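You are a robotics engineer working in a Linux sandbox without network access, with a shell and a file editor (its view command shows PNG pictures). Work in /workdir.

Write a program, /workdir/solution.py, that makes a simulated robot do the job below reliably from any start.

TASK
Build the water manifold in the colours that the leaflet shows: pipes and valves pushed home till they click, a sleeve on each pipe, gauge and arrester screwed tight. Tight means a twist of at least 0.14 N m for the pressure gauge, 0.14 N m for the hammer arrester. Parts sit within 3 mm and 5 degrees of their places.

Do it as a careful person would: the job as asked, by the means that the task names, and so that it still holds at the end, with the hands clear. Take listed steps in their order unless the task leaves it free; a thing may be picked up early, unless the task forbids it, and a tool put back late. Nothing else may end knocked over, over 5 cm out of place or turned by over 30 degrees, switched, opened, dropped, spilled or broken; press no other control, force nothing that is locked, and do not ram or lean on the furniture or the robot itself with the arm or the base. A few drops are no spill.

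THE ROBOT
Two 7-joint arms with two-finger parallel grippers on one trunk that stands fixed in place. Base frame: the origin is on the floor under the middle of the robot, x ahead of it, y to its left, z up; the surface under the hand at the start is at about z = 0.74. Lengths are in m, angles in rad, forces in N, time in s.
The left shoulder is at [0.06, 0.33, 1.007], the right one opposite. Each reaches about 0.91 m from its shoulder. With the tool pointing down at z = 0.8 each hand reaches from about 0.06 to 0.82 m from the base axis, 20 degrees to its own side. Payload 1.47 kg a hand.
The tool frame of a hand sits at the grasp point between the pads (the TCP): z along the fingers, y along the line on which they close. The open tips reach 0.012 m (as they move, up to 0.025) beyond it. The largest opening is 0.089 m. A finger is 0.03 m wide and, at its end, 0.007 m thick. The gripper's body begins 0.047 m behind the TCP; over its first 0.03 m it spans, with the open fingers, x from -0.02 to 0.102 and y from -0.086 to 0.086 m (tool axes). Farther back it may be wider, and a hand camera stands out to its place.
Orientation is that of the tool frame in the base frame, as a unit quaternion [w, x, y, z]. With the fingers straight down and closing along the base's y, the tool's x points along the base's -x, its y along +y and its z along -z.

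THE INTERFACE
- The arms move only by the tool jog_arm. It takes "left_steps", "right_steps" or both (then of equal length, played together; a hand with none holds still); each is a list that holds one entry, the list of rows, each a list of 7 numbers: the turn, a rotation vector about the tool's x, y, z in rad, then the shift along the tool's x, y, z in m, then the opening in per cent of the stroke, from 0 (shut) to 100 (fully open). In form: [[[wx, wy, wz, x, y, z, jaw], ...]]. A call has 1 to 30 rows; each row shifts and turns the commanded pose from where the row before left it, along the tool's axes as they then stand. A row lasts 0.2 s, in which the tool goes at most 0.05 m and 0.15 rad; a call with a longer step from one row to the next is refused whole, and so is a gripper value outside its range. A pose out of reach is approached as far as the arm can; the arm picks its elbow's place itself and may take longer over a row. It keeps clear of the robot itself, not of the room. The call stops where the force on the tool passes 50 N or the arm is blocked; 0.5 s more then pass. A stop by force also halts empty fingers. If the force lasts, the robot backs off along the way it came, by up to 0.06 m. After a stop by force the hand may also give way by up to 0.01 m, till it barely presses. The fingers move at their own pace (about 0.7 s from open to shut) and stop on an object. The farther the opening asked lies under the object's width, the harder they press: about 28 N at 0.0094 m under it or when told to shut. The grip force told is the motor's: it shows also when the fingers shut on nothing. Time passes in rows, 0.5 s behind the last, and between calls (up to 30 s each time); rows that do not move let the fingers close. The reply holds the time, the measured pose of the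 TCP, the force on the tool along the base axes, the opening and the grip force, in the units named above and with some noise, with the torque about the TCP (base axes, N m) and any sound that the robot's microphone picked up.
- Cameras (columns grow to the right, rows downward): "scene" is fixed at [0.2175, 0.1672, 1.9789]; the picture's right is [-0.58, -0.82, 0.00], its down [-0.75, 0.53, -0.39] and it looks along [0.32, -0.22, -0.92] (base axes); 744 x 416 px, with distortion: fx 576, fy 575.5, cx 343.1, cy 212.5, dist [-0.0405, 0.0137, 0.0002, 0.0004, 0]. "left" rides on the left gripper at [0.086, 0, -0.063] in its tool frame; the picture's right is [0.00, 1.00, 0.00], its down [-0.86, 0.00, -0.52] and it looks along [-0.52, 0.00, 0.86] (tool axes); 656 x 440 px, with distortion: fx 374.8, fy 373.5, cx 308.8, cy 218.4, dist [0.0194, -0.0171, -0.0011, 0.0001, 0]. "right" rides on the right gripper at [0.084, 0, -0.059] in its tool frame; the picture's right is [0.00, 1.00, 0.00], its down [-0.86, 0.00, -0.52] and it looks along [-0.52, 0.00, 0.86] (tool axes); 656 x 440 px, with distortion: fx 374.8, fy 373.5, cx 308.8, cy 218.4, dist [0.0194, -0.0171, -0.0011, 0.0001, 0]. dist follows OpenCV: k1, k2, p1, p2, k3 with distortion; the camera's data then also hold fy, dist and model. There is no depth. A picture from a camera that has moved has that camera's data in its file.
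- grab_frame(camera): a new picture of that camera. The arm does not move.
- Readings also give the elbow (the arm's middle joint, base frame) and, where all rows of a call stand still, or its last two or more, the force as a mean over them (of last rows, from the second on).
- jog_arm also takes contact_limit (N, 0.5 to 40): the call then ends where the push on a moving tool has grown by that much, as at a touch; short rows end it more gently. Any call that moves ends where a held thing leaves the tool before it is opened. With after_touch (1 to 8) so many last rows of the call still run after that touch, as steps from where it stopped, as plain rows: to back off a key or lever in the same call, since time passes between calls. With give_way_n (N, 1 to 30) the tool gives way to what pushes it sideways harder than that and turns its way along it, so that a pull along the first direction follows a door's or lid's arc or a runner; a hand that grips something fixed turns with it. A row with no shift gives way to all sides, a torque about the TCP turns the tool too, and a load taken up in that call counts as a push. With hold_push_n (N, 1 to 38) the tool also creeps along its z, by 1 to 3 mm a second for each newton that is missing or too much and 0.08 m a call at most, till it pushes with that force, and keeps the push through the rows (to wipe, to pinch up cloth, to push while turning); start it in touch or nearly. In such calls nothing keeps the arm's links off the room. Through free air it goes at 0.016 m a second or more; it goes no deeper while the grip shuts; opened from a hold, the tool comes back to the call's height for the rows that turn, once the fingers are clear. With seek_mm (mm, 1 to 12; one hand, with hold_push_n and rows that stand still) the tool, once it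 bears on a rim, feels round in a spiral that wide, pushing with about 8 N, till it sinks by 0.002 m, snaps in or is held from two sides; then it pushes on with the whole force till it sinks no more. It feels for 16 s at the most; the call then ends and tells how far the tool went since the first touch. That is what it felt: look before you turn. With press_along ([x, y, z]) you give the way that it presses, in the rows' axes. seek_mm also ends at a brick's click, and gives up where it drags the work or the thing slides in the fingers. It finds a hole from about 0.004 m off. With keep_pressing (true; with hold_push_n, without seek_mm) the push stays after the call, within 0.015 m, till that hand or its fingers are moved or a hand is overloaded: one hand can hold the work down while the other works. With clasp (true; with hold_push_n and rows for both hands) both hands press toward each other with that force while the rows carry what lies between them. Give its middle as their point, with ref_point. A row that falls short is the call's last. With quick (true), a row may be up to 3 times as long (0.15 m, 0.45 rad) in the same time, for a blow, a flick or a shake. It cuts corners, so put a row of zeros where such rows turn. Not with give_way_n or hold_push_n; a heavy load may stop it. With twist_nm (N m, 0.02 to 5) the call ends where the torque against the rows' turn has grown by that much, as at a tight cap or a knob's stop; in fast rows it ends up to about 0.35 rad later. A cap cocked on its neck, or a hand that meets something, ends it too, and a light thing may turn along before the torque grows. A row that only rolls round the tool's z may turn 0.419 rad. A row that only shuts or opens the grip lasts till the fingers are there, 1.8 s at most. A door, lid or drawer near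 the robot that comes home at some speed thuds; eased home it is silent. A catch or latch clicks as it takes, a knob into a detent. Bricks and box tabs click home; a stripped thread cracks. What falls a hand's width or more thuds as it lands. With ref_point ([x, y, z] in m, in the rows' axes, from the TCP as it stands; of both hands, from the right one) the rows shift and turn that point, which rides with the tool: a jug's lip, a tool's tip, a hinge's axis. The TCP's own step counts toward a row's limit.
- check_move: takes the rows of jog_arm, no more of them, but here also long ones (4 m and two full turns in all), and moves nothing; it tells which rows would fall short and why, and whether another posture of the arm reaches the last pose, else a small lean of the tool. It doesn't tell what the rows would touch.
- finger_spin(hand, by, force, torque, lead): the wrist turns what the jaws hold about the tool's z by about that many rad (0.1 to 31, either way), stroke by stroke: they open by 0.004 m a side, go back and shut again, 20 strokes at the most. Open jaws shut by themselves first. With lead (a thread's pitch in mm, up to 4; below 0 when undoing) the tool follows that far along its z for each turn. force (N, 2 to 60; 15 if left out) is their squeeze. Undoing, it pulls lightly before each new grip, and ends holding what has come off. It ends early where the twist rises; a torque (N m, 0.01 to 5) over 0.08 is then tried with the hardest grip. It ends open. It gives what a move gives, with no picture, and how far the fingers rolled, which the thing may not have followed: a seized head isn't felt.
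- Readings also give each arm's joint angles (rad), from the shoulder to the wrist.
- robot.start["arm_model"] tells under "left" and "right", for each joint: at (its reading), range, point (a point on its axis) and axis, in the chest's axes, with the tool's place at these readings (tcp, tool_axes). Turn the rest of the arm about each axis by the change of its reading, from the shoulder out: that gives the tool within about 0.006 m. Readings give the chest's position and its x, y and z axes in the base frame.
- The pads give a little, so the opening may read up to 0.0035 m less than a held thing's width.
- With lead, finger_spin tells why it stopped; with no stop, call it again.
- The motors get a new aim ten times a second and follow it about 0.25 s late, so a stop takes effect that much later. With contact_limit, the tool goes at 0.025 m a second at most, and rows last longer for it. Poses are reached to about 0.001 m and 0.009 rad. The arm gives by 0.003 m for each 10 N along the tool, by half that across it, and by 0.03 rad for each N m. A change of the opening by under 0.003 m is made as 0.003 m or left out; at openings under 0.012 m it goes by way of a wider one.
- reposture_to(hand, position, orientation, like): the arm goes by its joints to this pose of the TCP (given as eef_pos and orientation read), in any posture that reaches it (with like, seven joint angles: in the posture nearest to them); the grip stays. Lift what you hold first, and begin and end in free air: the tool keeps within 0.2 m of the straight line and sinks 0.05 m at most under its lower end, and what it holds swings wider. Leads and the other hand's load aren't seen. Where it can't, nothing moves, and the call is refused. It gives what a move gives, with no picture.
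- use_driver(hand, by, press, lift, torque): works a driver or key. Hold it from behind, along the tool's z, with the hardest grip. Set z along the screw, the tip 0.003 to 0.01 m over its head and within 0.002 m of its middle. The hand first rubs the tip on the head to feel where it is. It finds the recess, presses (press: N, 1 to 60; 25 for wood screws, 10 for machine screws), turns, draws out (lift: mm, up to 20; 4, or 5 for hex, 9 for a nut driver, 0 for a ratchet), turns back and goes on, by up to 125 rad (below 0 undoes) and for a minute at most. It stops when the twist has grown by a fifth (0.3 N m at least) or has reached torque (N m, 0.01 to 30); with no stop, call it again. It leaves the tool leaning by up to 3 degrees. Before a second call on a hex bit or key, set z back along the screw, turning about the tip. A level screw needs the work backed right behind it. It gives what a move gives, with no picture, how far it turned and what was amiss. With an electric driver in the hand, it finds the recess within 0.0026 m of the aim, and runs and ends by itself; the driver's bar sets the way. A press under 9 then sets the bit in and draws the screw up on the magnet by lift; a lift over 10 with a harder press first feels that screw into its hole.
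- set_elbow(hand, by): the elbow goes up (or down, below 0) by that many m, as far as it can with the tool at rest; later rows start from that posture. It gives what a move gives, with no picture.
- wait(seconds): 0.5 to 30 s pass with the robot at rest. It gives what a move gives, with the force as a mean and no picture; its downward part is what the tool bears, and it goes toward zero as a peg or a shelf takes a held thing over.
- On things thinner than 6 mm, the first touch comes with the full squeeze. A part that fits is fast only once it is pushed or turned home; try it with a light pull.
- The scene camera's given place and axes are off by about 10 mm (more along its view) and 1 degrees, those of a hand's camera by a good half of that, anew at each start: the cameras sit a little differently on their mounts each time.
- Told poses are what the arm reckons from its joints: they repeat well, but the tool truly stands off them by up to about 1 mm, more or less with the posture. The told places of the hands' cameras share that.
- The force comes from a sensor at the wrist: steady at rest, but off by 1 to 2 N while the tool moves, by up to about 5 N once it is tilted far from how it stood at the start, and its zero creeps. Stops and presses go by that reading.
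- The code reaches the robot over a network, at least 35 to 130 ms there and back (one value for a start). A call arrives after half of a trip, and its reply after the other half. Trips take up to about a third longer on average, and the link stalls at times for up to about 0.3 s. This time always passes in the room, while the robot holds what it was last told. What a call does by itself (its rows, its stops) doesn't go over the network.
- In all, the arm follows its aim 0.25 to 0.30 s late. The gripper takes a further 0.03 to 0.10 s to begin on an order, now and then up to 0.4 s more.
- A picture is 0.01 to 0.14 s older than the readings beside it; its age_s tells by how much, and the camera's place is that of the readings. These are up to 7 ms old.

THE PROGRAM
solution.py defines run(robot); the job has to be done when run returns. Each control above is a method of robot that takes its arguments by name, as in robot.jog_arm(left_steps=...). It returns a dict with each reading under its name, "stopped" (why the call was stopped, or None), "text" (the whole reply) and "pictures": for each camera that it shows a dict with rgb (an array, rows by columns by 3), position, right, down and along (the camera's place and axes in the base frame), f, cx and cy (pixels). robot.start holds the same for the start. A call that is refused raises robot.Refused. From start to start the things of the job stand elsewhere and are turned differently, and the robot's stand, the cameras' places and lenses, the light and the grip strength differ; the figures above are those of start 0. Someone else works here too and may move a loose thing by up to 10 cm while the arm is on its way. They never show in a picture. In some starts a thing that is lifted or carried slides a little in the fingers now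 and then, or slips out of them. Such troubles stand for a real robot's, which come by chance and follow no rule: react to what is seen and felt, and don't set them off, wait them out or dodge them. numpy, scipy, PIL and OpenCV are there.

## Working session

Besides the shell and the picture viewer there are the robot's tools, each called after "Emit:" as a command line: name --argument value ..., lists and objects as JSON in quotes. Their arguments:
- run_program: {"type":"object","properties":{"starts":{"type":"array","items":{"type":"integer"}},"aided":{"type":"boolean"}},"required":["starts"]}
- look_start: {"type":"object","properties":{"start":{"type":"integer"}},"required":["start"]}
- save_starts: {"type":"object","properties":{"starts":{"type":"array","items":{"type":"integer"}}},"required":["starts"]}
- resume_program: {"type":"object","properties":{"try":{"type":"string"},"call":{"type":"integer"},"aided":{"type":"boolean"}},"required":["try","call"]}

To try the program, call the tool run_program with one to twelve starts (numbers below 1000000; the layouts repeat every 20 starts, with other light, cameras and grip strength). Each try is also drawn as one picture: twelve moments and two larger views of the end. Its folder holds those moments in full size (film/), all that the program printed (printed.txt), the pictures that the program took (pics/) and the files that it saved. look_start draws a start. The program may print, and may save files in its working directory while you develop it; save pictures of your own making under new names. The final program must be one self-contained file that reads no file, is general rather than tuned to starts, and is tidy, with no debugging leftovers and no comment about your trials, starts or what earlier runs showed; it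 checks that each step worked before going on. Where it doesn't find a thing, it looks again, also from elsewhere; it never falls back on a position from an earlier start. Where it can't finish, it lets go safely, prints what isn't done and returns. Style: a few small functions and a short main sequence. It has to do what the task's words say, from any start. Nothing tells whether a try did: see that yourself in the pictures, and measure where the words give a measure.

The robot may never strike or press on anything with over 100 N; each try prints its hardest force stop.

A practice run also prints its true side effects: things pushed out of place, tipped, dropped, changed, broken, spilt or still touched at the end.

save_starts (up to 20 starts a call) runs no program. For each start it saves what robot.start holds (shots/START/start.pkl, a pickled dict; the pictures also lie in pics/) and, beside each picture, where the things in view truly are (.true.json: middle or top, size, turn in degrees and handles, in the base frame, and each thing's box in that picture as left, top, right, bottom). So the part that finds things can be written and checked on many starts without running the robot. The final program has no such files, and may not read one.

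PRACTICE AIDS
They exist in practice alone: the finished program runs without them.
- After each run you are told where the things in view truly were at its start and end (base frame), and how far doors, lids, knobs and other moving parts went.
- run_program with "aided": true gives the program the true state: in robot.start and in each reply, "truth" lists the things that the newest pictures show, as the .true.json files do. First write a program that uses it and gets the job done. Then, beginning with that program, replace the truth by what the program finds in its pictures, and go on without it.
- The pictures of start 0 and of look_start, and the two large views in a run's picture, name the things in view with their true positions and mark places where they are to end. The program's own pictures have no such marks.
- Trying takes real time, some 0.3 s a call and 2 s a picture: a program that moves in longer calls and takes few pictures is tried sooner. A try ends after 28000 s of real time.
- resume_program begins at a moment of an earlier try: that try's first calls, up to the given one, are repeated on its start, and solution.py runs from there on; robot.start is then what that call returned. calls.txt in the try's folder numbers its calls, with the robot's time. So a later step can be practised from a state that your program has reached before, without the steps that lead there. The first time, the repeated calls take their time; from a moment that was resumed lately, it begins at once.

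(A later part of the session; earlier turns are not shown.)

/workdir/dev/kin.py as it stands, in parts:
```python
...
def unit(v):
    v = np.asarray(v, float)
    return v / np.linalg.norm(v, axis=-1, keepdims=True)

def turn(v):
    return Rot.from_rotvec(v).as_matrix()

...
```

```bash
cd /workdir; ls runs; cut -c1-330 runs/004*/printed.txt
```

```text
002_start1
003_start0
004_start0
right hand would fall short: row 1, 2 (row 1: joint 1, 7 at its end (1 is at the shoulder); short by 0.191 m and 0.0 rad; no clear posture reaches the last pose from here)
ik [[-0.     -0.7256 -0.0001  2.6086  0.0002  0.7176 -0.0003]] [0.]
4.0 right post [ 0.4467 -0.3298  1.057 ] err [-0.1  0.2 -0.1] [ 0.   -0.21  0.  ] F [-0.1 -0.4  0.5] [0.05 0.05 0.04] o 0.089 0.1 [-0.01 -0.73  0.01  2.61  0.01  0.71 -0.  ] None []
5.8 right go [ 0.6251 -0.2998  1.0478] err [ 0.2  0.2 -1.3] [ 0.25  0.56 -0.04] F [-0.1  0.4 -0.1] [-0.05  0.01 -0.04] o 0.089 0.1 [-0.03 -0.09  0.08  2.16 -0.05  0.48  0.1 ] None ["right joints allow a turn about the tool's z of: [2.967, -3.142]"]
7.4 right go [ 0.5611 -0.1332  1.0374] err [-0.2 -0.9 -0.4] [-0.51 -0.18  0.04] F [-0.1 -0.4 -0.3] [ 0.04 -0.02  0.01] o 0.089 0.0 [ 0.15 -0.15  0.22  2.22  0.02  0.53  0.01] None ["right joints allow a turn about the tool's z of: [3.142, -3.142]"]
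9.9 right go [ 0.6504 -0.1905  1.018 ] err [0.4 0.9 0. ] [ 0.28 -0.1   0.06] F [ 0.1 -0.1  0.4] [-0.01  0.02 -0.03] o 0.089 0.0 [ 0.03  0.41  0.01  1.45  0.56  1.31 -1.69] None ["right joints allow a turn about the tool's z of: [4.887, -1.396]"]
14.2 right go [ 0.6127 -0.0947  0.9959] err [-0.6 -0.3  0. ] [-0.14 -0.33 -0.03] F [ 0.4 -0.1 -0.2] [ 0.02  0.06 -0.01] o 0.089 0.0 [ 0.62  0.38 -0.19  1.5  -0.1   1.2   1.17] None ["right joints allow a turn about the tool's z of: [2.443, -4.363]"]
17.0 right go [ 0.4889 -0.1587  0.9123] err [-0.4 -0.2  0.2] [-0.03  0.3   0.23] F [-0.3 -0.4 -0.6] [ 0.06 -0.06  0.03] o 0.089 0.0 [ 0.89 -0.21 -0.54  2.59 -2.96  0.32  2.88] None ["right joints allow a turn about the tool's z of: [2.094, -6.109]"]
18.9 right go [ 0.5739 -0.1002  0.9192] err [ 0.6 -0.2  0.1] [0.22 0.15 0.06] F [-0.6 -0.3  0.6] [0.03 0.   0.01] o 0.089 0.1 [ 0.74  0.13 -0.3   2.22 -0.56  0.36  0.93] None ["right joints allow a turn about the tool's z of: [3.316, -4.014]"]
20.3 right go [ 0.5778 -0.1987  0.8797] err [-1.4  1.3  0.2] [-0.14 -0.32  0.08] F [-0.6 -0.4  0.1] [ 0.09 -0.03  0.05] o 0.089 0.1 [ 0.6   0.13 -0.39  2.39 -0.59  0.13  0.79] None ["right joints allow a turn about the tool's z of: [3.665, -4.014]"]
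23.4 right go [ 0.5234 -0.2007  0.8373] err [ 1.2 -0.7 -0.4] [-0.01  0.   -0.41] F [ 0.2 -0.1  0.1] [0.01 0.05 0.02] o 0.089 0.0 [ 1.58  1.05 -1.09  2.76  0.13 -0.96  1.05] None ["right joints allow a turn about the tool's z of: [3.84, -5.236]"]
27.4 right go [ 0.6277 -0.3259  0.8389] err [-0.1 -0.   1.2] [ 0.12 -0.04  0.07] F [ 0.3 -0.4  0.1] [0.   0.02 0.  ] o 0.089 0.1 [-0.32  1.54 -0.34  0.42 -1.72 -1.67  1.12] None ["right joints allow a turn about the tool's z of: [1.92, -4.189]"]
30.6 right go [ 0.3862 -0.3128  0.8292] err [ 0.   0.2 -0.5] [0.27 0.04 0.31] F [ 0.9 -0.4  0.1] [0.07 0.14 0.04] o 0.089 0.0 [-0.14 -0.35  0.11  3.15 -0.28 -0.21  0.26] None ["right joints allow a turn about the tool's z of: [1.92, -4.363]"]
33.3 right go [ 0.4198 -0.4113  0.7971] err [ 1.4 -0.5  2.3] [-0.23  0.07  0.08] F [ 0.3 -0.5  0.5] [-0.02  0.04  0.01] o 0.089 0.0 [-0.41  0.93 -0.47  2.   -1.92 -1.48  0.12] None ["right joints allow a turn about the tool's z of: [2.967, -4.014]"]
35.7 right go [ 0.419  -0.3295  0.7953] err [   0.6 -114.3    0.5] [ 0.06  0.05 81.67] F [ 0.6 -0.4  0.1] [0.02 0.07 0.04] o 0.089 0.0 [-0.35  0.76  0.07  2.97 -0.41 -1.56 -0.31] None ["right hand out of reach, approached as far as the arm can: row 8 (row 8: the arm would meet the robot's body; short by 0.005 m and 0.07 rad)", "
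39.7 right go [ 0.457  -0.3148  0.8603] err [-3.5 -1.8 -2.8] [-0.12 -1.74 -0.1 ] F [0.5 0.1 0.2] [-0.01  0.06  0.  ] o 0.089 0.0 [ 1.04  0.04 -1.01  2.32  0.04  0.94  0.  ] None ["right joints allow a turn about the tool's z of: [3.84, -2.967]"]
42.2 right go [ 0.4468 -0.3292  1.0572] err [-0.   0.8  0.1] [0.05 0.15 0.25] F [ 0.  -0.6 -0.1] [0.08 0.02 0.05] o 0.089 0.0 [ 0.68 -0.85 -0.54  2.57 -0.66  0.88  0.5 ] None ["right joints allow a turn about the tool's z of: [3.84, -4.014]"]
43.5 right grip [ 0.4469 -0.3291  1.0573] err [0. 0. 0.] [0. 0. 0.] F [ 0.1 -0.7  0. ] [0.09 0.04 0.06] o 0.0602 0.1 [ 0.68 -0.85 -0.54  2.57 -0.66  0.88  0.5 ] None ["right joints allow a turn about the tool's z of: [3.84, -4.014]"]
44.6 right grip [ 0.4469 -0.3291  1.0573] err [0. 0. 0.] [0. 0. 0.] F [ 0.1 -0.5  0.1] [0.06 0.05 0.03] o 0.0301 0.1 [ 0.68 -0.85 -0.54  2.57 -0.66  0.88  0.5 ] None ["right joints allow a turn about the tool's z of: [3.84, -4.014]"]
46.0 right grip [ 0.4469 -0.3291  1.0573] err [0. 0. 0.] [0. 0. 0.] F [ 0.1 -0.5  0. ] [0.07 0.04 0.03] o 0.0 23.2 [ 0.68 -0.85 -0.54  2.57 -0.66  0.88  0.5 ] None ["right joints allow a turn about the tool's z of: [3.84, -4.014]"]
ik [[ 0.0001 -0.7261  0.0003  2.6092 -0.0001  0.7173  0.0005]] [0.]
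49.8 left post [0.4468 0.3301 1.0574] err [-0.   0.1  0.3] [-0.03 -0.1   0.11] F [0.2 0.3 0.1] [-0.02  0.04 -0.01] o 0.089 0.1 [ 0.   -0.73 -0.    2.61 -0.01  0.72  0.01] None []
52.3 left go [0.5969 0.2222 1.0493] err [0.1 0.5 0.2] [ 0.08 -0.06 -0.2 ] F [ 0.1  0.1 -0.2] [-0.01 -0.01 -0.01] o 0.089 0.1 [ 0.1  -0.16  0.1   2.23  0.    0.46  0.02] None ["left joints allow a turn about the tool's z of: [3.142, -3.142]"]
53.7 left go [0.519  0.1906 0.9789] err [-0.7  1.4  0.5] [-0.02  0.14 -0.1 ] F [-0.1  0.5 -0.1] [-0.06 -0.01 -0.03] o 0.089 0.1 [ 0.21 -0.28  0.08  2.51  0.14  0.37 -0.17] None ["left joints allow a turn about the tool's z of: [3.84, -3.84]"]
57.0 left go [0.6007 0.2432 0.9775] err [ 0.7 -2.3 -0.9] [-0.1  -0.03  0.18] F [-0.1  0.1 -0.2] [-0.02 -0.01  0.  ] o 0.089 0.0 [ 0.27  0.27 -0.37  1.75  0.68  1.26 -1.91] None ["left joints allow a turn about the tool's z of: [1.222, -5.061]"]
61.3 left go [0.5932 0.154  0.9962] err [-0.1 -0.4  0.3] [ 0.18 -0.07 -0.07] F [ 0.   0.2 -0.1] [-0.03  0.   -0.01] o 0.089 0.1 [ 0.67  0.24 -0.33  1.71 -0.09  1.13  1.08] None ["left joints allow a turn about the tool's z of: [4.189, -2.094]"]
65.0 left go [0.4614 0.2103 0.8803] err [-0.8  0.1 -0.1] [-0.08  0.32 -0.03] F [-0.1  0.1 -0.3] [-0.02 -0.04  0.  ] o 0.089 0.1 [ 1.15 -0.39 -1.    2.76 -3.06  0.41  2.71] None ["left joints allow a turn about the tool's z of: [5.76, -2.269]"]
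67.1 left go [0.7045 0.149  0.8387] err [ 0.7 -0.3  1. ] [ 0.43  0.04 -0.23] F [-0.1  0.1  0.1] [-0.02  0.01  0.  ] o 0.089 0.0 [ 2.71 -0.74 -2.39  1.82 -1.64  0.36  1.31] None ["left joints allow a turn about the tool's z of: [4.363, -1.745]"]
69.1 left go [0.7167 0.2111 0.8116] err [ 0.8 -6.3 16. ] [-1.42  2.58  1.52] F [ 1.5 -7.5 23. ] [-0.06  2.37  0.81] o 0.089 0.4 [ 2.43 -1.33 -2.24  1.32 -2.54 -0.43  1.26] None ["left joints allow a turn about the tool's z of: [4.538, -2.443]"]
72.1 left go [0.6953 0.1698 0.8077] err [20.5 34.8 21.6] [ -4.05   4.31 -21.56] F [-1.3 -4.  -1.6] [ 0.07 -0.16  0.33] o 0.089 0.1 [ 2.74 -1.02 -2.47  2.1  -0.14 -0.87 -0.5 ] stopped in row 6 (left hand): the force on the tool passed its limit at 61 N (the readings are from after the stop); the commanded pose is now the measured
74.1 left go [0.6192 0.2168 0.8493] err [-0.   6.8 -0.2] [ 1.23 -3.33  2.01] F [-0.2  0.4 -0.1] [-0.03 -0.02 -0.02] o 0.089 0.1 [ 2.97 -0.57 -2.42  1.92  1.78 -0.62 -1.62] None ["left joints allow a turn about the tool's z of: [1.396, -4.712]", 'stops so far: 1, the hardest at 61 N']
76.6 left go [0.6412 0.2959 0.8212] err [ 0.9 -0.1  0.1] [-0.07  0.46 -0.11] F [ 0.   0.2 -0.1] [-0.03 -0.01  0.  ] o 0.089 0.1 [ 2.16 -0.74 -2.2   2.05  0.67  0.42 -1.91] None ["left joints allow a turn about the tool's z of: [2.269, -5.236]", 'stops so far: 1, the hardest at 61 N']
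79.3 left go [0.4148 0.1472 0.8187] err [-0.9 -0.5 -1.1] [-0.08 -0.22 -0.1 ] F [ 0.3  0.1 -0.1] [-0.02  0.03 -0.01] o 0.089 0.2 [ 2.45 -0.78 -1.6   2.68  1.28 -0.94 -1.22] None ["left joints allow a turn about the tool's z of: [4.712, -4.538]", 'stops so far: 1, the hardest at 61 N']
82.7 left go [0.3903 0.1563 0.7781] err [-1.4 -0.1 -0.8] [0.11 0.35 0.35] F [-0.1  0.1 -0.1] [-0.01 -0.02  0.  ] o 0.089 0.1 [ 1.39  1.   -0.61  2.94  0.24 -1.47  0.78] None ["left joints allow a turn about the tool's z of: [2.618, -3.142]", 'stops so far: 1, the hardest at 61 N']
85.8 left go [0.4462 0.3301 1.0583] err [-0.6  0.1  1.2] [ 0.31 -0.1  -0.27] F [-0.1  0.1  0. ] [-0.01 -0.01  0.  ] o 0.089 0.0 [-0.41 -0.78  0.35  2.59  0.41  0.78 -0.32] None ["left joints allow a turn about the tool's z of: [3.84, -3.84]", 'stops so far: 1, the hardest at 61 N']
87.1 left grip [0.4464 0.3301 1.0585] err [0. 0. 0.] [0. 0. 0.] F [ 0.   0.3 -0.1] [-0.05  0.   -0.02] o 0.0602 0.1 [-0.41 -0.78  0.35  2.6   0.42  0.77 -0.32] None ["left joints allow a turn about the tool's z of: [3.84, -3.84]", 'stops so far: 1, the hardest at 61 N']
88.4 left grip [0.4464 0.3301 1.0584] err [0. 0. 0.] [0. 0. 0.] F [ 0.   0.2 -0.1] [-0.04  0.   -0.02] o 0.0301 0.1 [-0.41 -0.78  0.35  2.6   0.42  0.77 -0.32] None ["left joints allow a turn about the tool's z of: [3.84, -3.84]", 'stops so far: 1, the hardest at 61 N']
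90.0 left grip [0.4464 0.3301 1.0584] err [0. 0. 0.] [0. 0. 0.] F [ 0.1  0.2 -0.1] [-0.04  0.01 -0.01] o 0.0 22.9 [-0.41 -0.78  0.35  2.6   0.42  0.77 -0.32] None ["left joints allow a turn about the tool's z of: [3.84, -3.84]", 'stops so far: 1, the hardest at 61 N']
```

```bash
cd /workdir; ls runs/004_start0; cat > dev/mont.py <<'EOF'
import sys,pickle,cv2,numpy as np
def mont(ims,cols,path,scale=1):
    H=max(i.shape[0] for i in ims);W=max(i.shape[1] for i in ims)
    ims=[cv2.copyMakeBorder(np.ascontiguousarray(i),0,H-i.shape[0],0,W-i.shape[1],0) for i in ims]
    while len(ims)%cols: ims.append(np.zeros_like(ims[0]))
    m=np.vstack([np.hstack(ims[i:i+cols]) for i in range(0,len(ims),cols)])
    if scale!=1: m=cv2.resize(m,None,fx=scale,fy=scale,interpolation=cv2.INTER_AREA if scale<1 else cv2.INTER_CUBIC)
    cv2.imwrite(path,m[...,::-1])
if __name__=='__main__':
    L=pickle.load(open(sys.argv[1],'rb')); idx=eval(sys.argv[2]); cols=int(sys.argv[3]); sc=float(sys.argv[4]) if len(sys.argv)>4 else 1
    ims=[]
    for i in idx:
        im=L[i]['rgb'].copy(); cv2.putText(im,f"{i} {L[i].get('tag','')}",(3,18),0,.6,(255,0,255),2); ims.append(im)
    mont(ims,cols,'tmp/m.png',sc)
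EOF
python3 dev/mont.py runs/004_start0/log.pkl "[0,2,6,7,8,9]" 2; cp tmp/m.png tmp/m1.png;  python3 dev/mont.py runs/004_start0/log.pkl "[10,11,13,16,22,23]" 2
```

```text
calls.txt
film
film.png
log.pkl
pics
printed.txt
solution.py
```

View /workdir/tmp/m1.png

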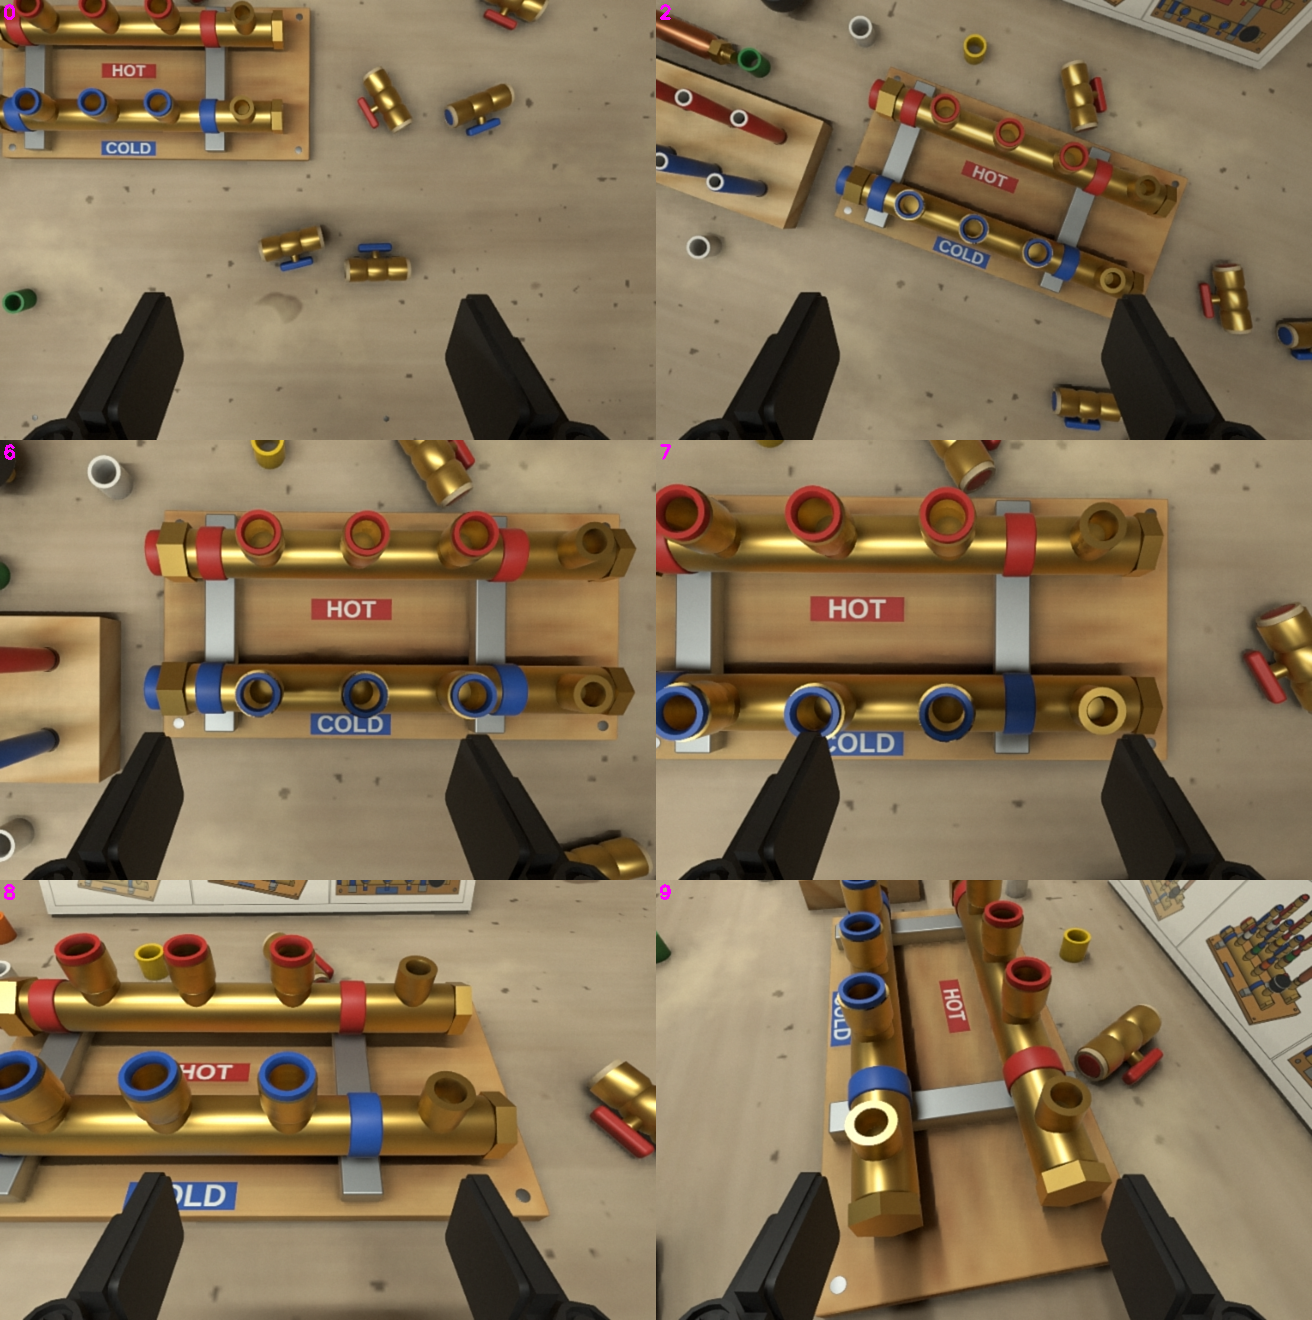

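View /workdir/tmp/m.png

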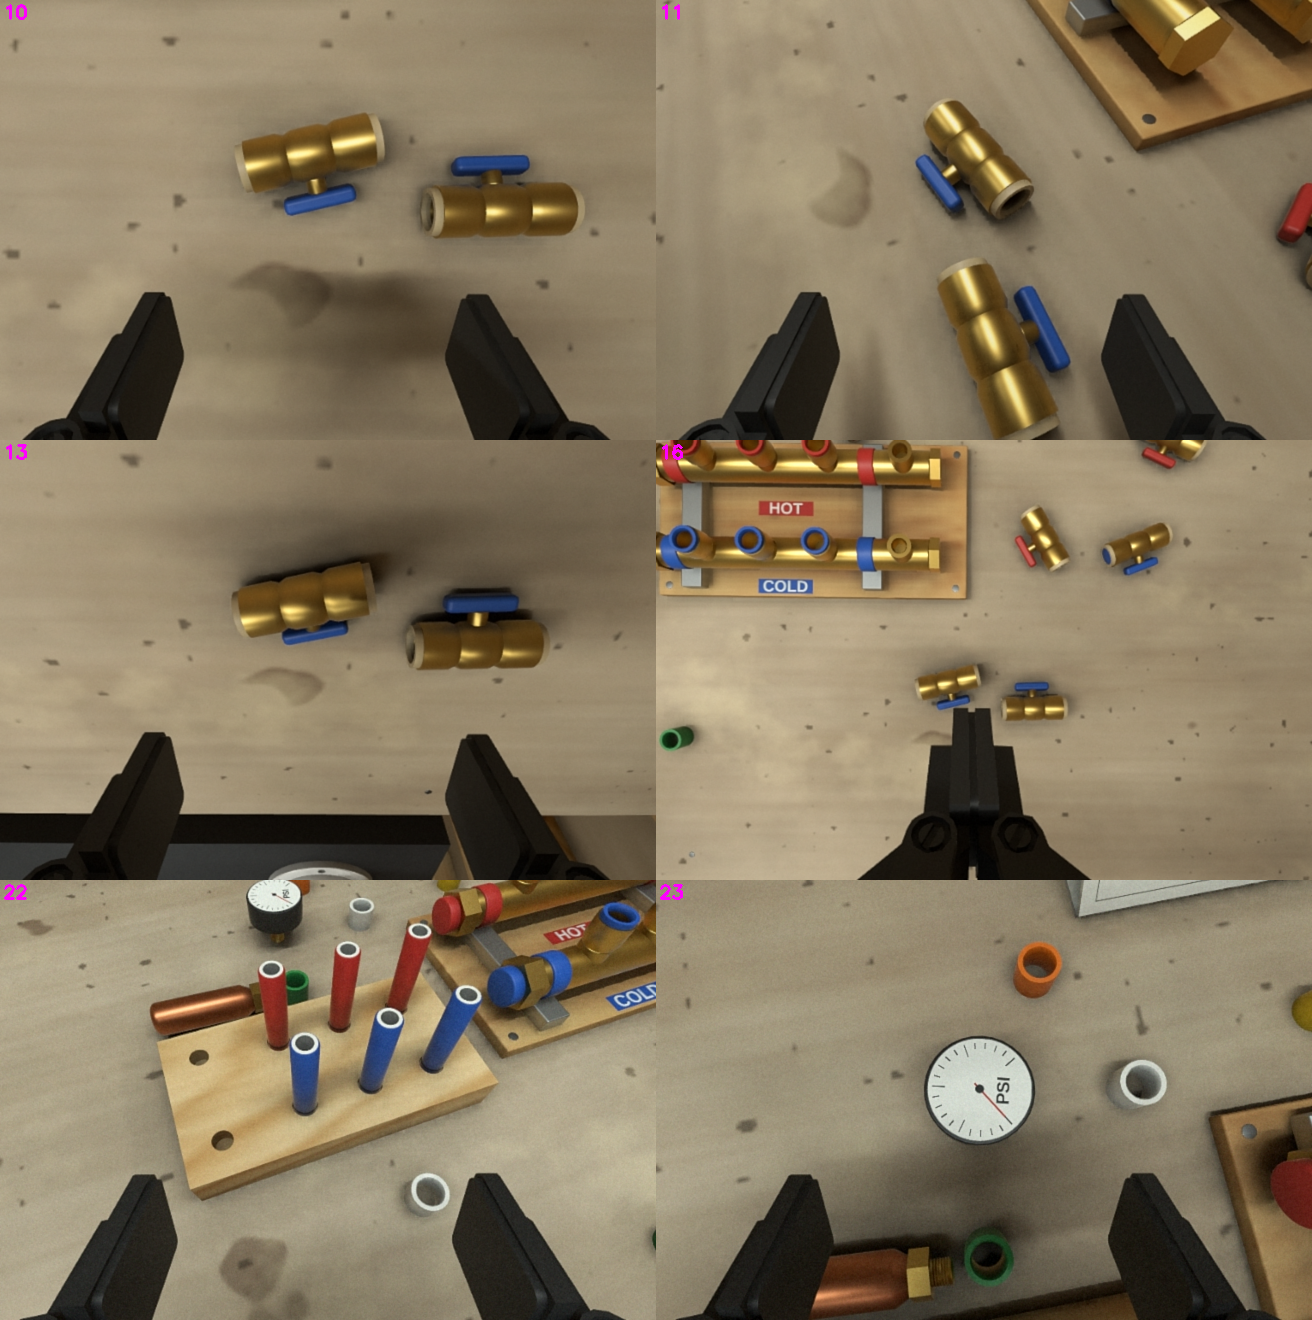

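```bash
cd /workdir; cat > dev/cal.py <<'EOF'
from kin import *
from scipy.optimize import least_squares
import itertools
class Cam:
    def __init__(s,pic,fix=np.zeros(6)):
        s.pic=pic; s.rgb=pic['rgb']
        s.K=np.array([[pic['f'],0,pic['cx']],[0,pic['fy'],pic['cy']],[0,0,1]]); s.dist=np.array(pic['dist'],float)
        s.R0=Rot.from_matrix(np.column_stack([pic['right'],pic['down'],pic['along']])).as_matrix(); s.o0=np.array(pic['position'])
        s.set(fix)
    def set(s,fix):
        s.R=s.R0@turn(fix[3:6]); s.o=s.o0+s.R0@fix[:3]; return s
    def norm(s,px):
        n=cv2.undistortPoints(np.array(px,float).reshape(-1,1,2),s.K,s.dist)[:,0]
        return np.column_stack([n,np.ones(len(n))])
    def rays(s,px): return s.norm(px)@s.R.T
    def plane(s,px,z):
        d=s.rays(px); return s.o+d*((z-s.o[2])/d[:,2])[:,None]
    def px(s,P):
        c=(np.asarray(P,float)-s.o)@s.R; n=c[...,:2]/c[...,2:]
        x,y=n[...,0],n[...,1]; r2=x*x+y*y; k=s.dist; g=1+k[0]*r2+k[1]*r2*r2
        return np.stack([(x*g+2*k[2]*x*y+k[3]*(r2+2*x*x))*s.K[0,0]+s.K[0,2],(y*g+k[2]*(r2+2*y*y)+2*k[3]*x*y)*s.K[1,1]+s.K[1,2]],-1)
def tri(cams,pxs):
    A=np.zeros((3,3));b=np.zeros(3)
    for c,p in zip(cams,pxs):
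        d=unit(c.rays([p])[0]);M=np.eye(3)-np.outer(d,d);A+=M;b+=M@c.o
    return np.linalg.solve(A,b)
def calibrate(pics,verbose=True,freez=False):
    cams=[Cam(p) for p in pics]; F=[]
    sift=cv2.SIFT_create(contrastThreshold=.012,enable_precise_upscale=True)
    for c in cams:
        g=cv2.cvtColor(c.rgb,cv2.COLOR_RGB2GRAY)
        k,d=sift.detectAndCompute(g,None); px=np.array([a.pt for a in k])
        F.append((c.norm(px),d,c.plane(px,.74)))
    M=[]
    for i,j in itertools.combinations(range(len(cams)),2):
        m=cv2.BFMatcher().knnMatch(F[i][1],F[j][1],k=2)
        m=np.array([(a.queryIdx,a.trainIdx) for a,b in m if a.distance<.8*b.distance]).reshape(-1,2)
        m=m[np.linalg.norm(F[i][2][m[:,0]]-F[j][2][m[:,1]],axis=1)<.03]
        if len(m)>5: M.append((i,j,F[i][0][m[:,0]],F[j][0][m[:,1]]))
    def res(x):
        out=[]
        for c in cams: c.set(x)
        z=.74+(x[6] if freez else 0)
        for i,j,a,b in M:
            P=[]
            for c,n in ((cams[i],a),(cams[j],b)):
                d=n@c.R.T; P.append(c.o+d*((z-c.o[2])/d[:,2])[:,None])
            out.append((P[0]-P[1])[:,:2].ravel())
        return np.concatenate(out)*1000
    x=np.zeros(7)
    for s in (5,2,.7): x=least_squares(res,x,loss='cauchy',f_scale=s,x_scale=.01).x
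    r=np.linalg.norm(res(x).reshape(-1,2),axis=1)
    if verbose: print('fix mm',x[:3]*1000,'deg',np.degrees(x[3:6]),'z',x[6]*1000,'n',len(r),'inl',(r<1.5).sum(),'med',np.median(r[r<3]))
    return x[:6]
if __name__=='__main__':
    L=pickle.load(open('runs/004_start0/log.pkl','rb'))
    for idx in (range(14),range(6),[0,1,2,3],[2,3,4,5],[10,11,12,13],range(17,24),range(17,23),[17,18,19,20]):
        print(list(idx)); calibrate([L[i] for i in idx]); calibrate([L[i] for i in idx],freez=True)
EOF
time python3 dev/cal.py
```

```text
[0, 1, 2, 3, 4, 5, 6, 7, 8, 9, 10, 11, 12, 13]
fix mm [ -6.0655   0.7211 -11.4861] deg [ 0.2174  0.7556 -0.7014] z 0.0 n 3071 inl 470 med 1.6457207174664612
fix mm [ -4.5921   0.9802 -19.8357] deg [ 0.1404  0.6014 -0.4618] z 11.93789199258454 n 3071 inl 1333 med 0.6712914078786034
[0, 1, 2, 3, 4, 5]
fix mm [-2.4397 -5.3753 -9.6057] deg [-0.571  0.218 -0.747] z 0.0 n 1137 inl 218 med 1.5400281554726307
fix mm [ -3.3281   0.3572 -18.8273] deg [ 0.0724  0.4053 -0.4299] z 11.472782116513612 n 1137 inl 447 med 0.7447295197071102
[0, 1, 2, 3]
fix mm [-1.2425  0.0478 -7.3527] deg [ 0.0649  0.1501 -0.4737] z 0.0 n 551 inl 186 med 1.2631270545043358
fix mm [  0.3117  -0.9016 -33.5136] deg [-0.0291 -0.1041 -0.4383] z 27.144979616985516 n 551 inl 222 med 0.531082032964273
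[2, 3, 4, 5]
fix mm [ -1.337   -0.1179 -32.2173] deg [-0.3284  0.0889 -0.2662] z 0.0 n 526 inl 162 med 1.1325711886350838
fix mm [-4.9488 -3.6987 -6.5902] deg [-0.2367  0.6861 -0.8642] z 14.540902466034318 n 526 inl 192 med 0.8206857906031644
[10, 11, 12, 13]
fix mm [ -7.141    0.2554 -19.1075] deg [-1.1848  0.624  -0.2697] z 0.0 n 88 inl 29 med 1.2191124771441892
fix mm [  0.0412  -6.1166 -12.0178] deg [-0.6613  0.6887 -0.0562] z 19.94837441393934 n 88 inl 32 med 0.8152311397100953
[17, 18, 19, 20, 21, 22, 23]
fix mm [-2.9895  1.0259 -7.0066] deg [-0.1495  0.4948  0.2562] z 0.0 n 763 inl 243 med 0.8739674069784443
fix mm [-2.2489  1.7822 -8.6119] deg [-0.1147  0.3346  0.037 ] z 11.588422388519566 n 763 inl 179 med 1.3781888994226579
[17, 18, 19, 20, 21, 22]
fix mm [-2.909  -0.0796 -6.3829] deg [-0.3019  0.5005  0.2245] z 0.0 n 678 inl 216 med 0.9961416660714533
fix mm [-1.7678  0.0102 -7.2752] deg [-0.3333  0.3293  0.0139] z 11.145664029078027 n 678 inl 156 med 1.4453964307372904
[17, 18, 19, 20]
fix mm [-0.1584 -3.1344 -3.4721] deg [-0.7349  0.1835  0.0486] z 0.0 n 306 inl 93 med 1.4880926049024605
fix mm [-0.4698 -4.4718 21.4034] deg [-1.0136  0.1647  0.2341] z -29.593633725023764 n 306 inl 124 med 1.0728885461537576
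real	0m10.360s
user	0m16.537s
sys	0m0.569s
```

```bash
cd /workdir; cat >> dev/cal.py <<'EOF'
EOF
python3 - <<'EOF'
import re
s=open('/workdir/dev/cal.py').read()
a=s.index('def calibrate'); 
s=s[:a]+'''def calibrate(pics,verbose=True):
    cams=[Cam(p) for p in pics]; F=[]
    sift=cv2.SIFT_create(contrastThreshold=.012,enable_precise_upscale=True)
    for c in cams:
        g=cv2.cvtColor(c.rgb,cv2.COLOR_RGB2GRAY)
        mask=(cv2.GaussianBlur(g,(0,0),3)>45).astype(np.uint8); mask=cv2.erode(mask,np.ones((9,9)))
        k,d=sift.detectAndCompute(g,mask); px=np.array([a.pt for a in k])
        F.append((c.norm(px),d,c.plane(px,.745)))
    I,J,A,B=[],[],[],[]
    for i,j in itertools.combinations(range(len(cams)),2):
        m=cv2.BFMatcher().knnMatch(F[i][1],F[j][1],k=2)
        m=np.array([(a.queryIdx,a.trainIdx) for a,b in m if a.distance<.8*b.distance]).reshape(-1,2)
        m=m[np.linalg.norm(F[i][2][m[:,0]]-F[j][2][m[:,1]],axis=1)<.03]
        I+=[i]*len(m);J+=[j]*len(m);A.append(F[i][0][m[:,0]]);B.append(F[j][0][m[:,1]])
    A,B=unit(np.vstack(A)),unit(np.vstack(B))
    def geo(x):
        R=np.array([c.set(x).R for c in cams]);o=np.array([c.o for c in cams])
        a=np.einsum('nij,nj->ni',R[I],A);b=np.einsum('nij,nj->ni',R[J],B);t=o[J]-o[I]
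        n=np.cross(a,b); s=(np.cross(t,b)*n).sum(1)/(n*n).sum(1)
        return (unit(n)*t).sum(1),o[I]+a*s[:,None],np.linalg.norm(n,axis=1)
    x=np.zeros(6)
    for s in (3,1,.4): x=least_squares(lambda x:geo(x)[0]*1000,x,loss='cauchy',f_scale=s,x_scale=.01).x
    r,P,w=geo(x);r=abs(r)*1000;ok=(r<.7)&(w>.3)
    h,e=np.histogram(P[ok,2],np.arange(.72,.77,.001))
    if verbose: print('fix mm',x[:3]*1000,'deg',np.degrees(x[3:6]),'n',len(r),'inl',(r<1).sum(),'med %.2f'%np.median(r[r<3]),'z',e[np.argsort(-h)[:4]]+.0005)
    return x[:6]
if __name__=='__main__':
    L=pickle.load(open('runs/004_start0/log.pkl','rb'))
    for idx in (range(14),range(6),[0,1,2,3],[2,3,4,5],[10,11,12,13],range(17,24),range(17,23),[17,18,19,20]):
        print(list(idx)); calibrate([L[i] for i in idx])
'''
open('/workdir/dev/cal.py','w').write(s)
EOF
time python3 dev/cal.py
```

```text
[0, 1, 2, 3, 4, 5, 6, 7, 8, 9, 10, 11, 12, 13]
fix mm [ -4.6952   1.2013 -19.2509] deg [ 0.1787  0.5965 -0.4509] n 3077 inl 2448 med 0.38 z [0.7515 0.7525 0.7505 0.7395]
[0, 1, 2, 3, 4, 5]
fix mm [ -3.6975   0.6216 -18.8397] deg [ 0.0862  0.4756 -0.4469] n 1135 inl 937 med 0.30 z [0.7515 0.7505 0.7385 0.7395]
[0, 1, 2, 3]
fix mm [ -2.7598   0.5651 -32.171 ] deg [ 0.1184  0.3468 -0.4169] n 540 inl 453 med 0.20 z [0.7645 0.7525 0.7655 0.7515]
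[2, 3, 4, 5]
fix mm [ -3.8843   0.745  -17.4535] deg [ 0.1363  0.4988 -0.4632] n 533 inl 438 med 0.23 z [0.7515 0.7395 0.7505 0.7385]
[10, 11, 12, 13]
fix mm [ -1.8668   0.3327 -17.5186] deg [ 0.3067  0.1838 -0.6903] n 95 inl 67 med 0.29 z [0.7405 0.7605 0.7525 0.7395]
[17, 18, 19, 20, 21, 22, 23]
fix mm [-3.2948  1.1805 -7.421 ] deg [-0.1592  0.5084  0.2428] n 774 inl 517 med 0.41 z [0.7395 0.7405 0.7515 0.7385]
[17, 18, 19, 20, 21, 22]
fix mm [-3.7246  0.4365 -6.5343] deg [-0.2457  0.5927  0.2732] n 685 inl 462 med 0.40 z [0.7395 0.7385 0.7405 0.7695]
[17, 18, 19, 20]
fix mm [-3.6106 -0.1348  0.9382] deg [-0.346   0.5526  0.2512] n 307 inl 222 med 0.36 z [0.7315 0.7305 0.7615 0.7525]
real	0m6.042s
user	0m8.466s
sys	0m0.505s
```

```bash
cd /workdir; cat > tmp/t.py <<'EOF'
import sys; sys.path.insert(0,'dev')
from cal import *; from mont import mont
L=pickle.load(open('runs/004_start0/log.pkl','rb'))
fx={'right':calibrate(L[:14]),'left':calibrate(L[17:24])}
ims=[]
for i in (0,14,15,16,17,31,32):
    if i>=len(L): continue
    p=L[i];c=Cam(p,fx[p['hand']]); print(i,p['open'],p['R'].T@(c.o-p['p']))
    im=(255*(p['rgb']/255.)**.5).astype(np.uint8); S=3
    im=cv2.resize(im,None,fx=S,fy=S,interpolation=cv2.INTER_CUBIC)
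    w=p['open']/2
    for z in (.012,.025):
      for x in (-.015,.015):
        for y in (-w,w,-w-.007,w+.007):
            u=(c.px(p['p']+p['R']@[x,y,z])+.5)*S-.5
            cv2.circle(im,tuple(np.round(u).astype(int)),3,(255,0,0) if z<.02 else (0,255,0),-1)
    ims.append(im[240*S:,60*S:580*S])
mont([ims[0],ims[2],ims[3]],1,'tmp/m.png',.8)
print(len(L))
EOF
python3 tmp/t.py
```

```text
fix mm [ -4.6952   1.2013 -19.2509] deg [ 0.1787  0.5965 -0.4509] n 3077 inl 2448 med 0.38 z [0.7515 0.7525 0.7505 0.7395]
fix mm [-3.2948  1.1805 -7.421 ] deg [-0.1592  0.5084  0.2428] n 774 inl 517 med 0.41 z [0.7395 0.7405 0.7515 0.7385]
0 0.089 [ 0.0925 -0.0039 -0.076 ]
14 0.0602 [ 0.0927 -0.0039 -0.0758]
15 0.0301 [ 0.0927 -0.0039 -0.0758]
16 0.0 [ 0.0927 -0.0039 -0.0758]
17 0.089 [ 0.0889 -0.0045 -0.0697]
31 0.0301 [ 0.0888 -0.0046 -0.0699]
32 0.0 [ 0.0888 -0.0046 -0.0699]
33
```

View /workdir/tmp/m.png

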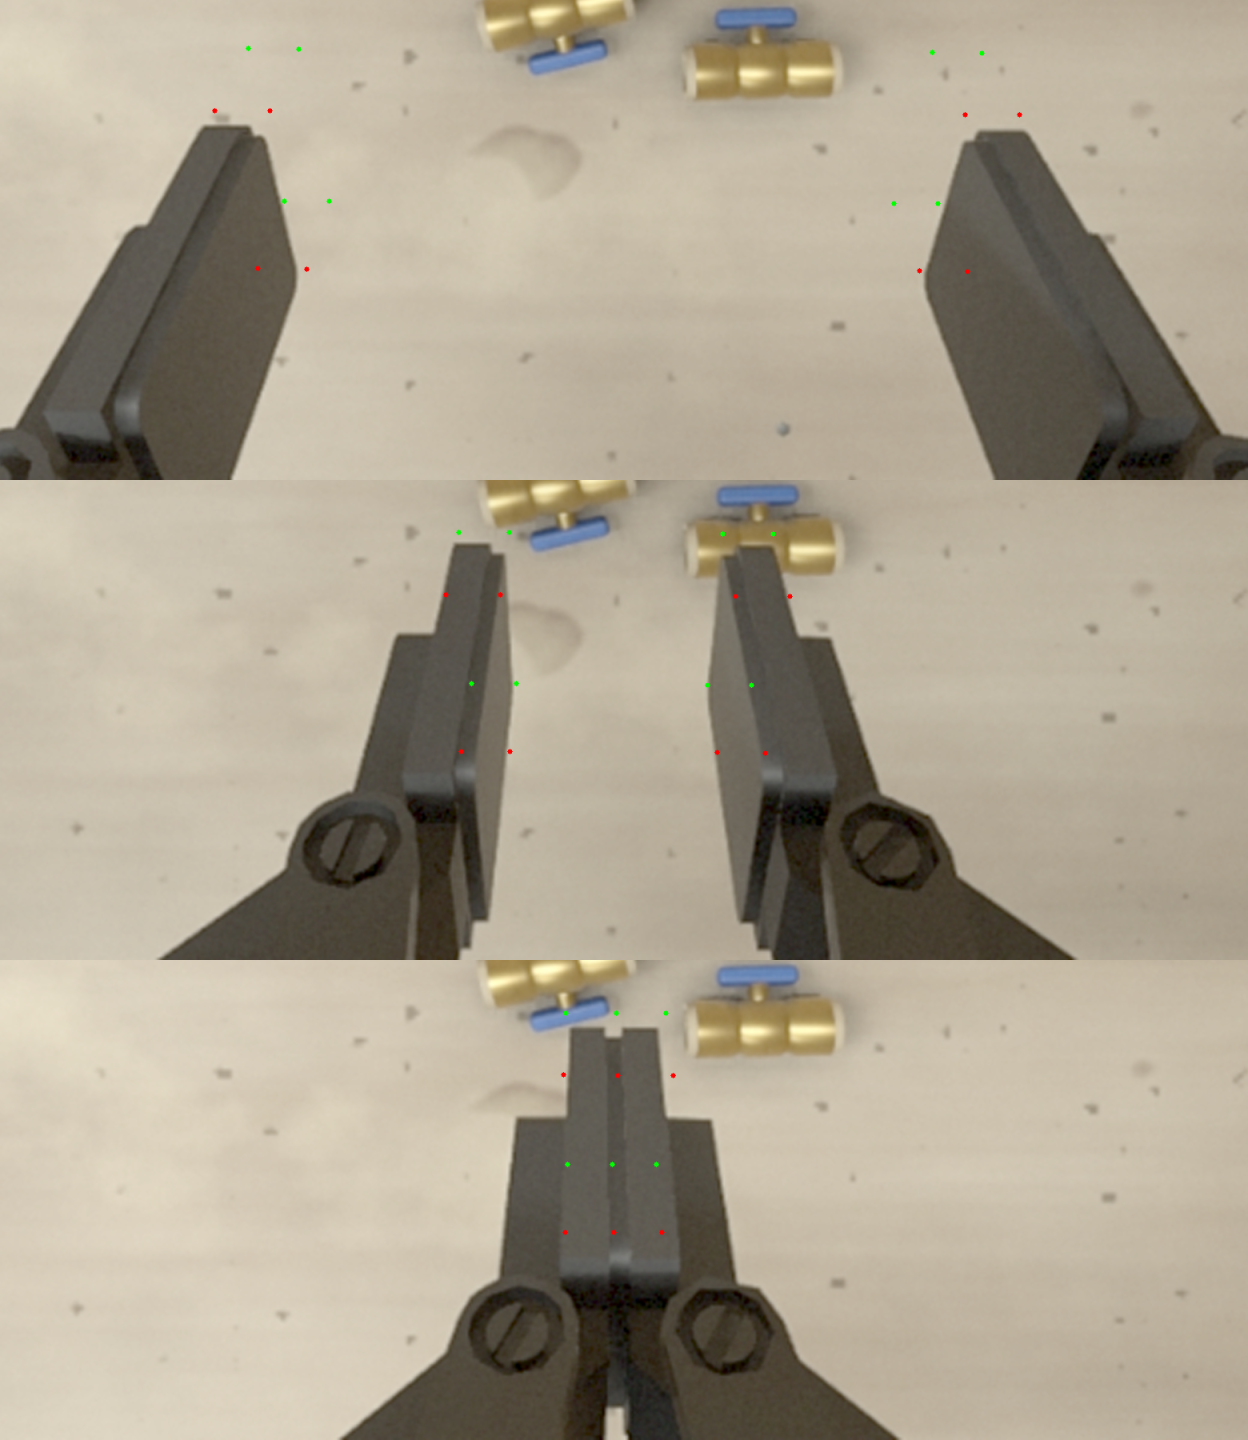

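```bash
cd /workdir; cat > dev/orth.py <<'EOF'
from cal import *
def orth(c,o,u,v,W,H,S=6,grid=10,gamma=.8):
    "plane through o, u right, v up; W,H half sizes mm"
    o,u,v=map(lambda a:np.array(a,float),(o,u,v))
    X,Y=np.meshgrid(np.arange(-W*S,W*S)/S/1000,-np.arange(-H*S,H*S)/S/1000)
    m=c.px(o+X[...,None]*u+Y[...,None]*v).astype(np.float32)
    im=cv2.remap(c.rgb,m[...,0],m[...,1],cv2.INTER_CUBIC); im=(255*(im/255.)**gamma).astype(np.uint8)
    ov=im.copy()
    for k in range(-(W//grid)*grid,W+1,grid):
        cv2.line(ov,((k+W)*S,0),((k+W)*S,2*H*S),(0,255,255),1); cv2.putText(im,str(k),((k+W)*S+2,10),0,.35,(255,255,255),1)
    for k in range(-(H//grid)*grid,H+1,grid):
        cv2.line(ov,(0,(H-k)*S),(2*W*S,(H-k)*S),(0,255,255),1); cv2.putText(im,str(k),(2,(H-k)*S-2),0,.35,(255,255,255),1)
    return cv2.addWeighted(im,.7,ov,.3,0)
EOF
cat > tmp/t.py <<'EOF'
import sys; sys.path.insert(0,'dev')
from orth import *; from mont import mont
L=pickle.load(open('runs/004_start0/log.pkl','rb'))
fx={'right':calibrate(L[:14]),'left':calibrate(L[17:24])}
pickle.dump(fx,open('tmp/fx4.pkl','wb'))
C=[Cam(p,fx[p['hand']]) for p in L]
for nm,p6,p8 in (('h1',(259,92),(80,67)),('h2',(367,92),(187,68)),('h3',(476,92),(292,68)),('h4',(595,100),(417,88)),('c1',(259,254),(17,192)),('c2',(365,254),(150,193)),('c3',(473,254),(288,193)),('c4',(594,253),(450,208)),('bFR',(619,298),(549,336))):
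    print(nm,tri([C[6],C[8]],[p6,p8]))
print('board',C[2].plane([(235,68),(530,183),(180,213)],.752), C[6].plane([(165,298),(619,298),(619,74),(165,72)],.752))
print('leaf',C[8].plane([(50,34),(470,32)],.74))
print('rack',[C[22].plane([(158,158),(201,306),(497,200),(199,177),(222,260),(305,227)],z) for z in (.77,)])
mont([orth(C[10],[.454,-.313,.7535],[np.sin(.227),-np.cos(.227),0],[np.cos(.227),np.sin(.227),0],45,40,S=7),orth(C[13],[.454,-.313,.7535],[np.sin(.227),-np.cos(.227),0],[np.cos(.227),np.sin(.227),0],45,40,S=7)],2,'tmp/m1.png')
EOF
python3 tmp/t.py; python3 dev/mont.py runs/004_start0/log.pkl "[19,24,25,26,27,29]" 2
```

```text
fix mm [ -4.6952   1.2013 -19.2509] deg [ 0.1787  0.5965 -0.4509] n 3077 inl 2448 med 0.38 z [0.7515 0.7525 0.7505 0.7395]
fix mm [-3.2948  1.1805 -7.421 ] deg [-0.1592  0.5084  0.2428] n 774 inl 517 med 0.41 z [0.7395 0.7405 0.7515 0.7385]
h1 [ 0.684  -0.0701  0.8231]
h2 [ 0.6846 -0.13    0.8228]
h3 [ 0.6845 -0.1899  0.8237]
h4 [ 0.6843 -0.2649  0.8115]
c1 [ 0.5944 -0.0712  0.8226]
c2 [ 0.5942 -0.1297  0.8233]
c3 [ 0.5945 -0.1897  0.8235]
c4 [ 0.5944 -0.2645  0.8131]
bFR [ 0.5545 -0.3313  0.75  ]
board [[ 0.721   0.0083  0.752 ]
 [ 0.718  -0.3286  0.752 ]
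 [ 0.5571  0.0086  0.752 ]] [[ 0.553   0.008   0.752 ]
 [ 0.5551 -0.3313  0.752 ]
 [ 0.7232 -0.3293  0.752 ]
 [ 0.7211  0.0089  0.752 ]]
leaf [[ 0.8604  0.058   0.74  ]
 [ 0.8711 -0.3685  0.74  ]]
rack [array([[0.6452, 0.2622, 0.77  ],
       [0.5262, 0.2574, 0.77  ],
       [0.528 , 0.0488, 0.77  ],
       [0.6184, 0.2379, 0.77  ],
       [0.5506, 0.2384, 0.77  ],
       [0.5545, 0.1809, 0.77  ]])]
```

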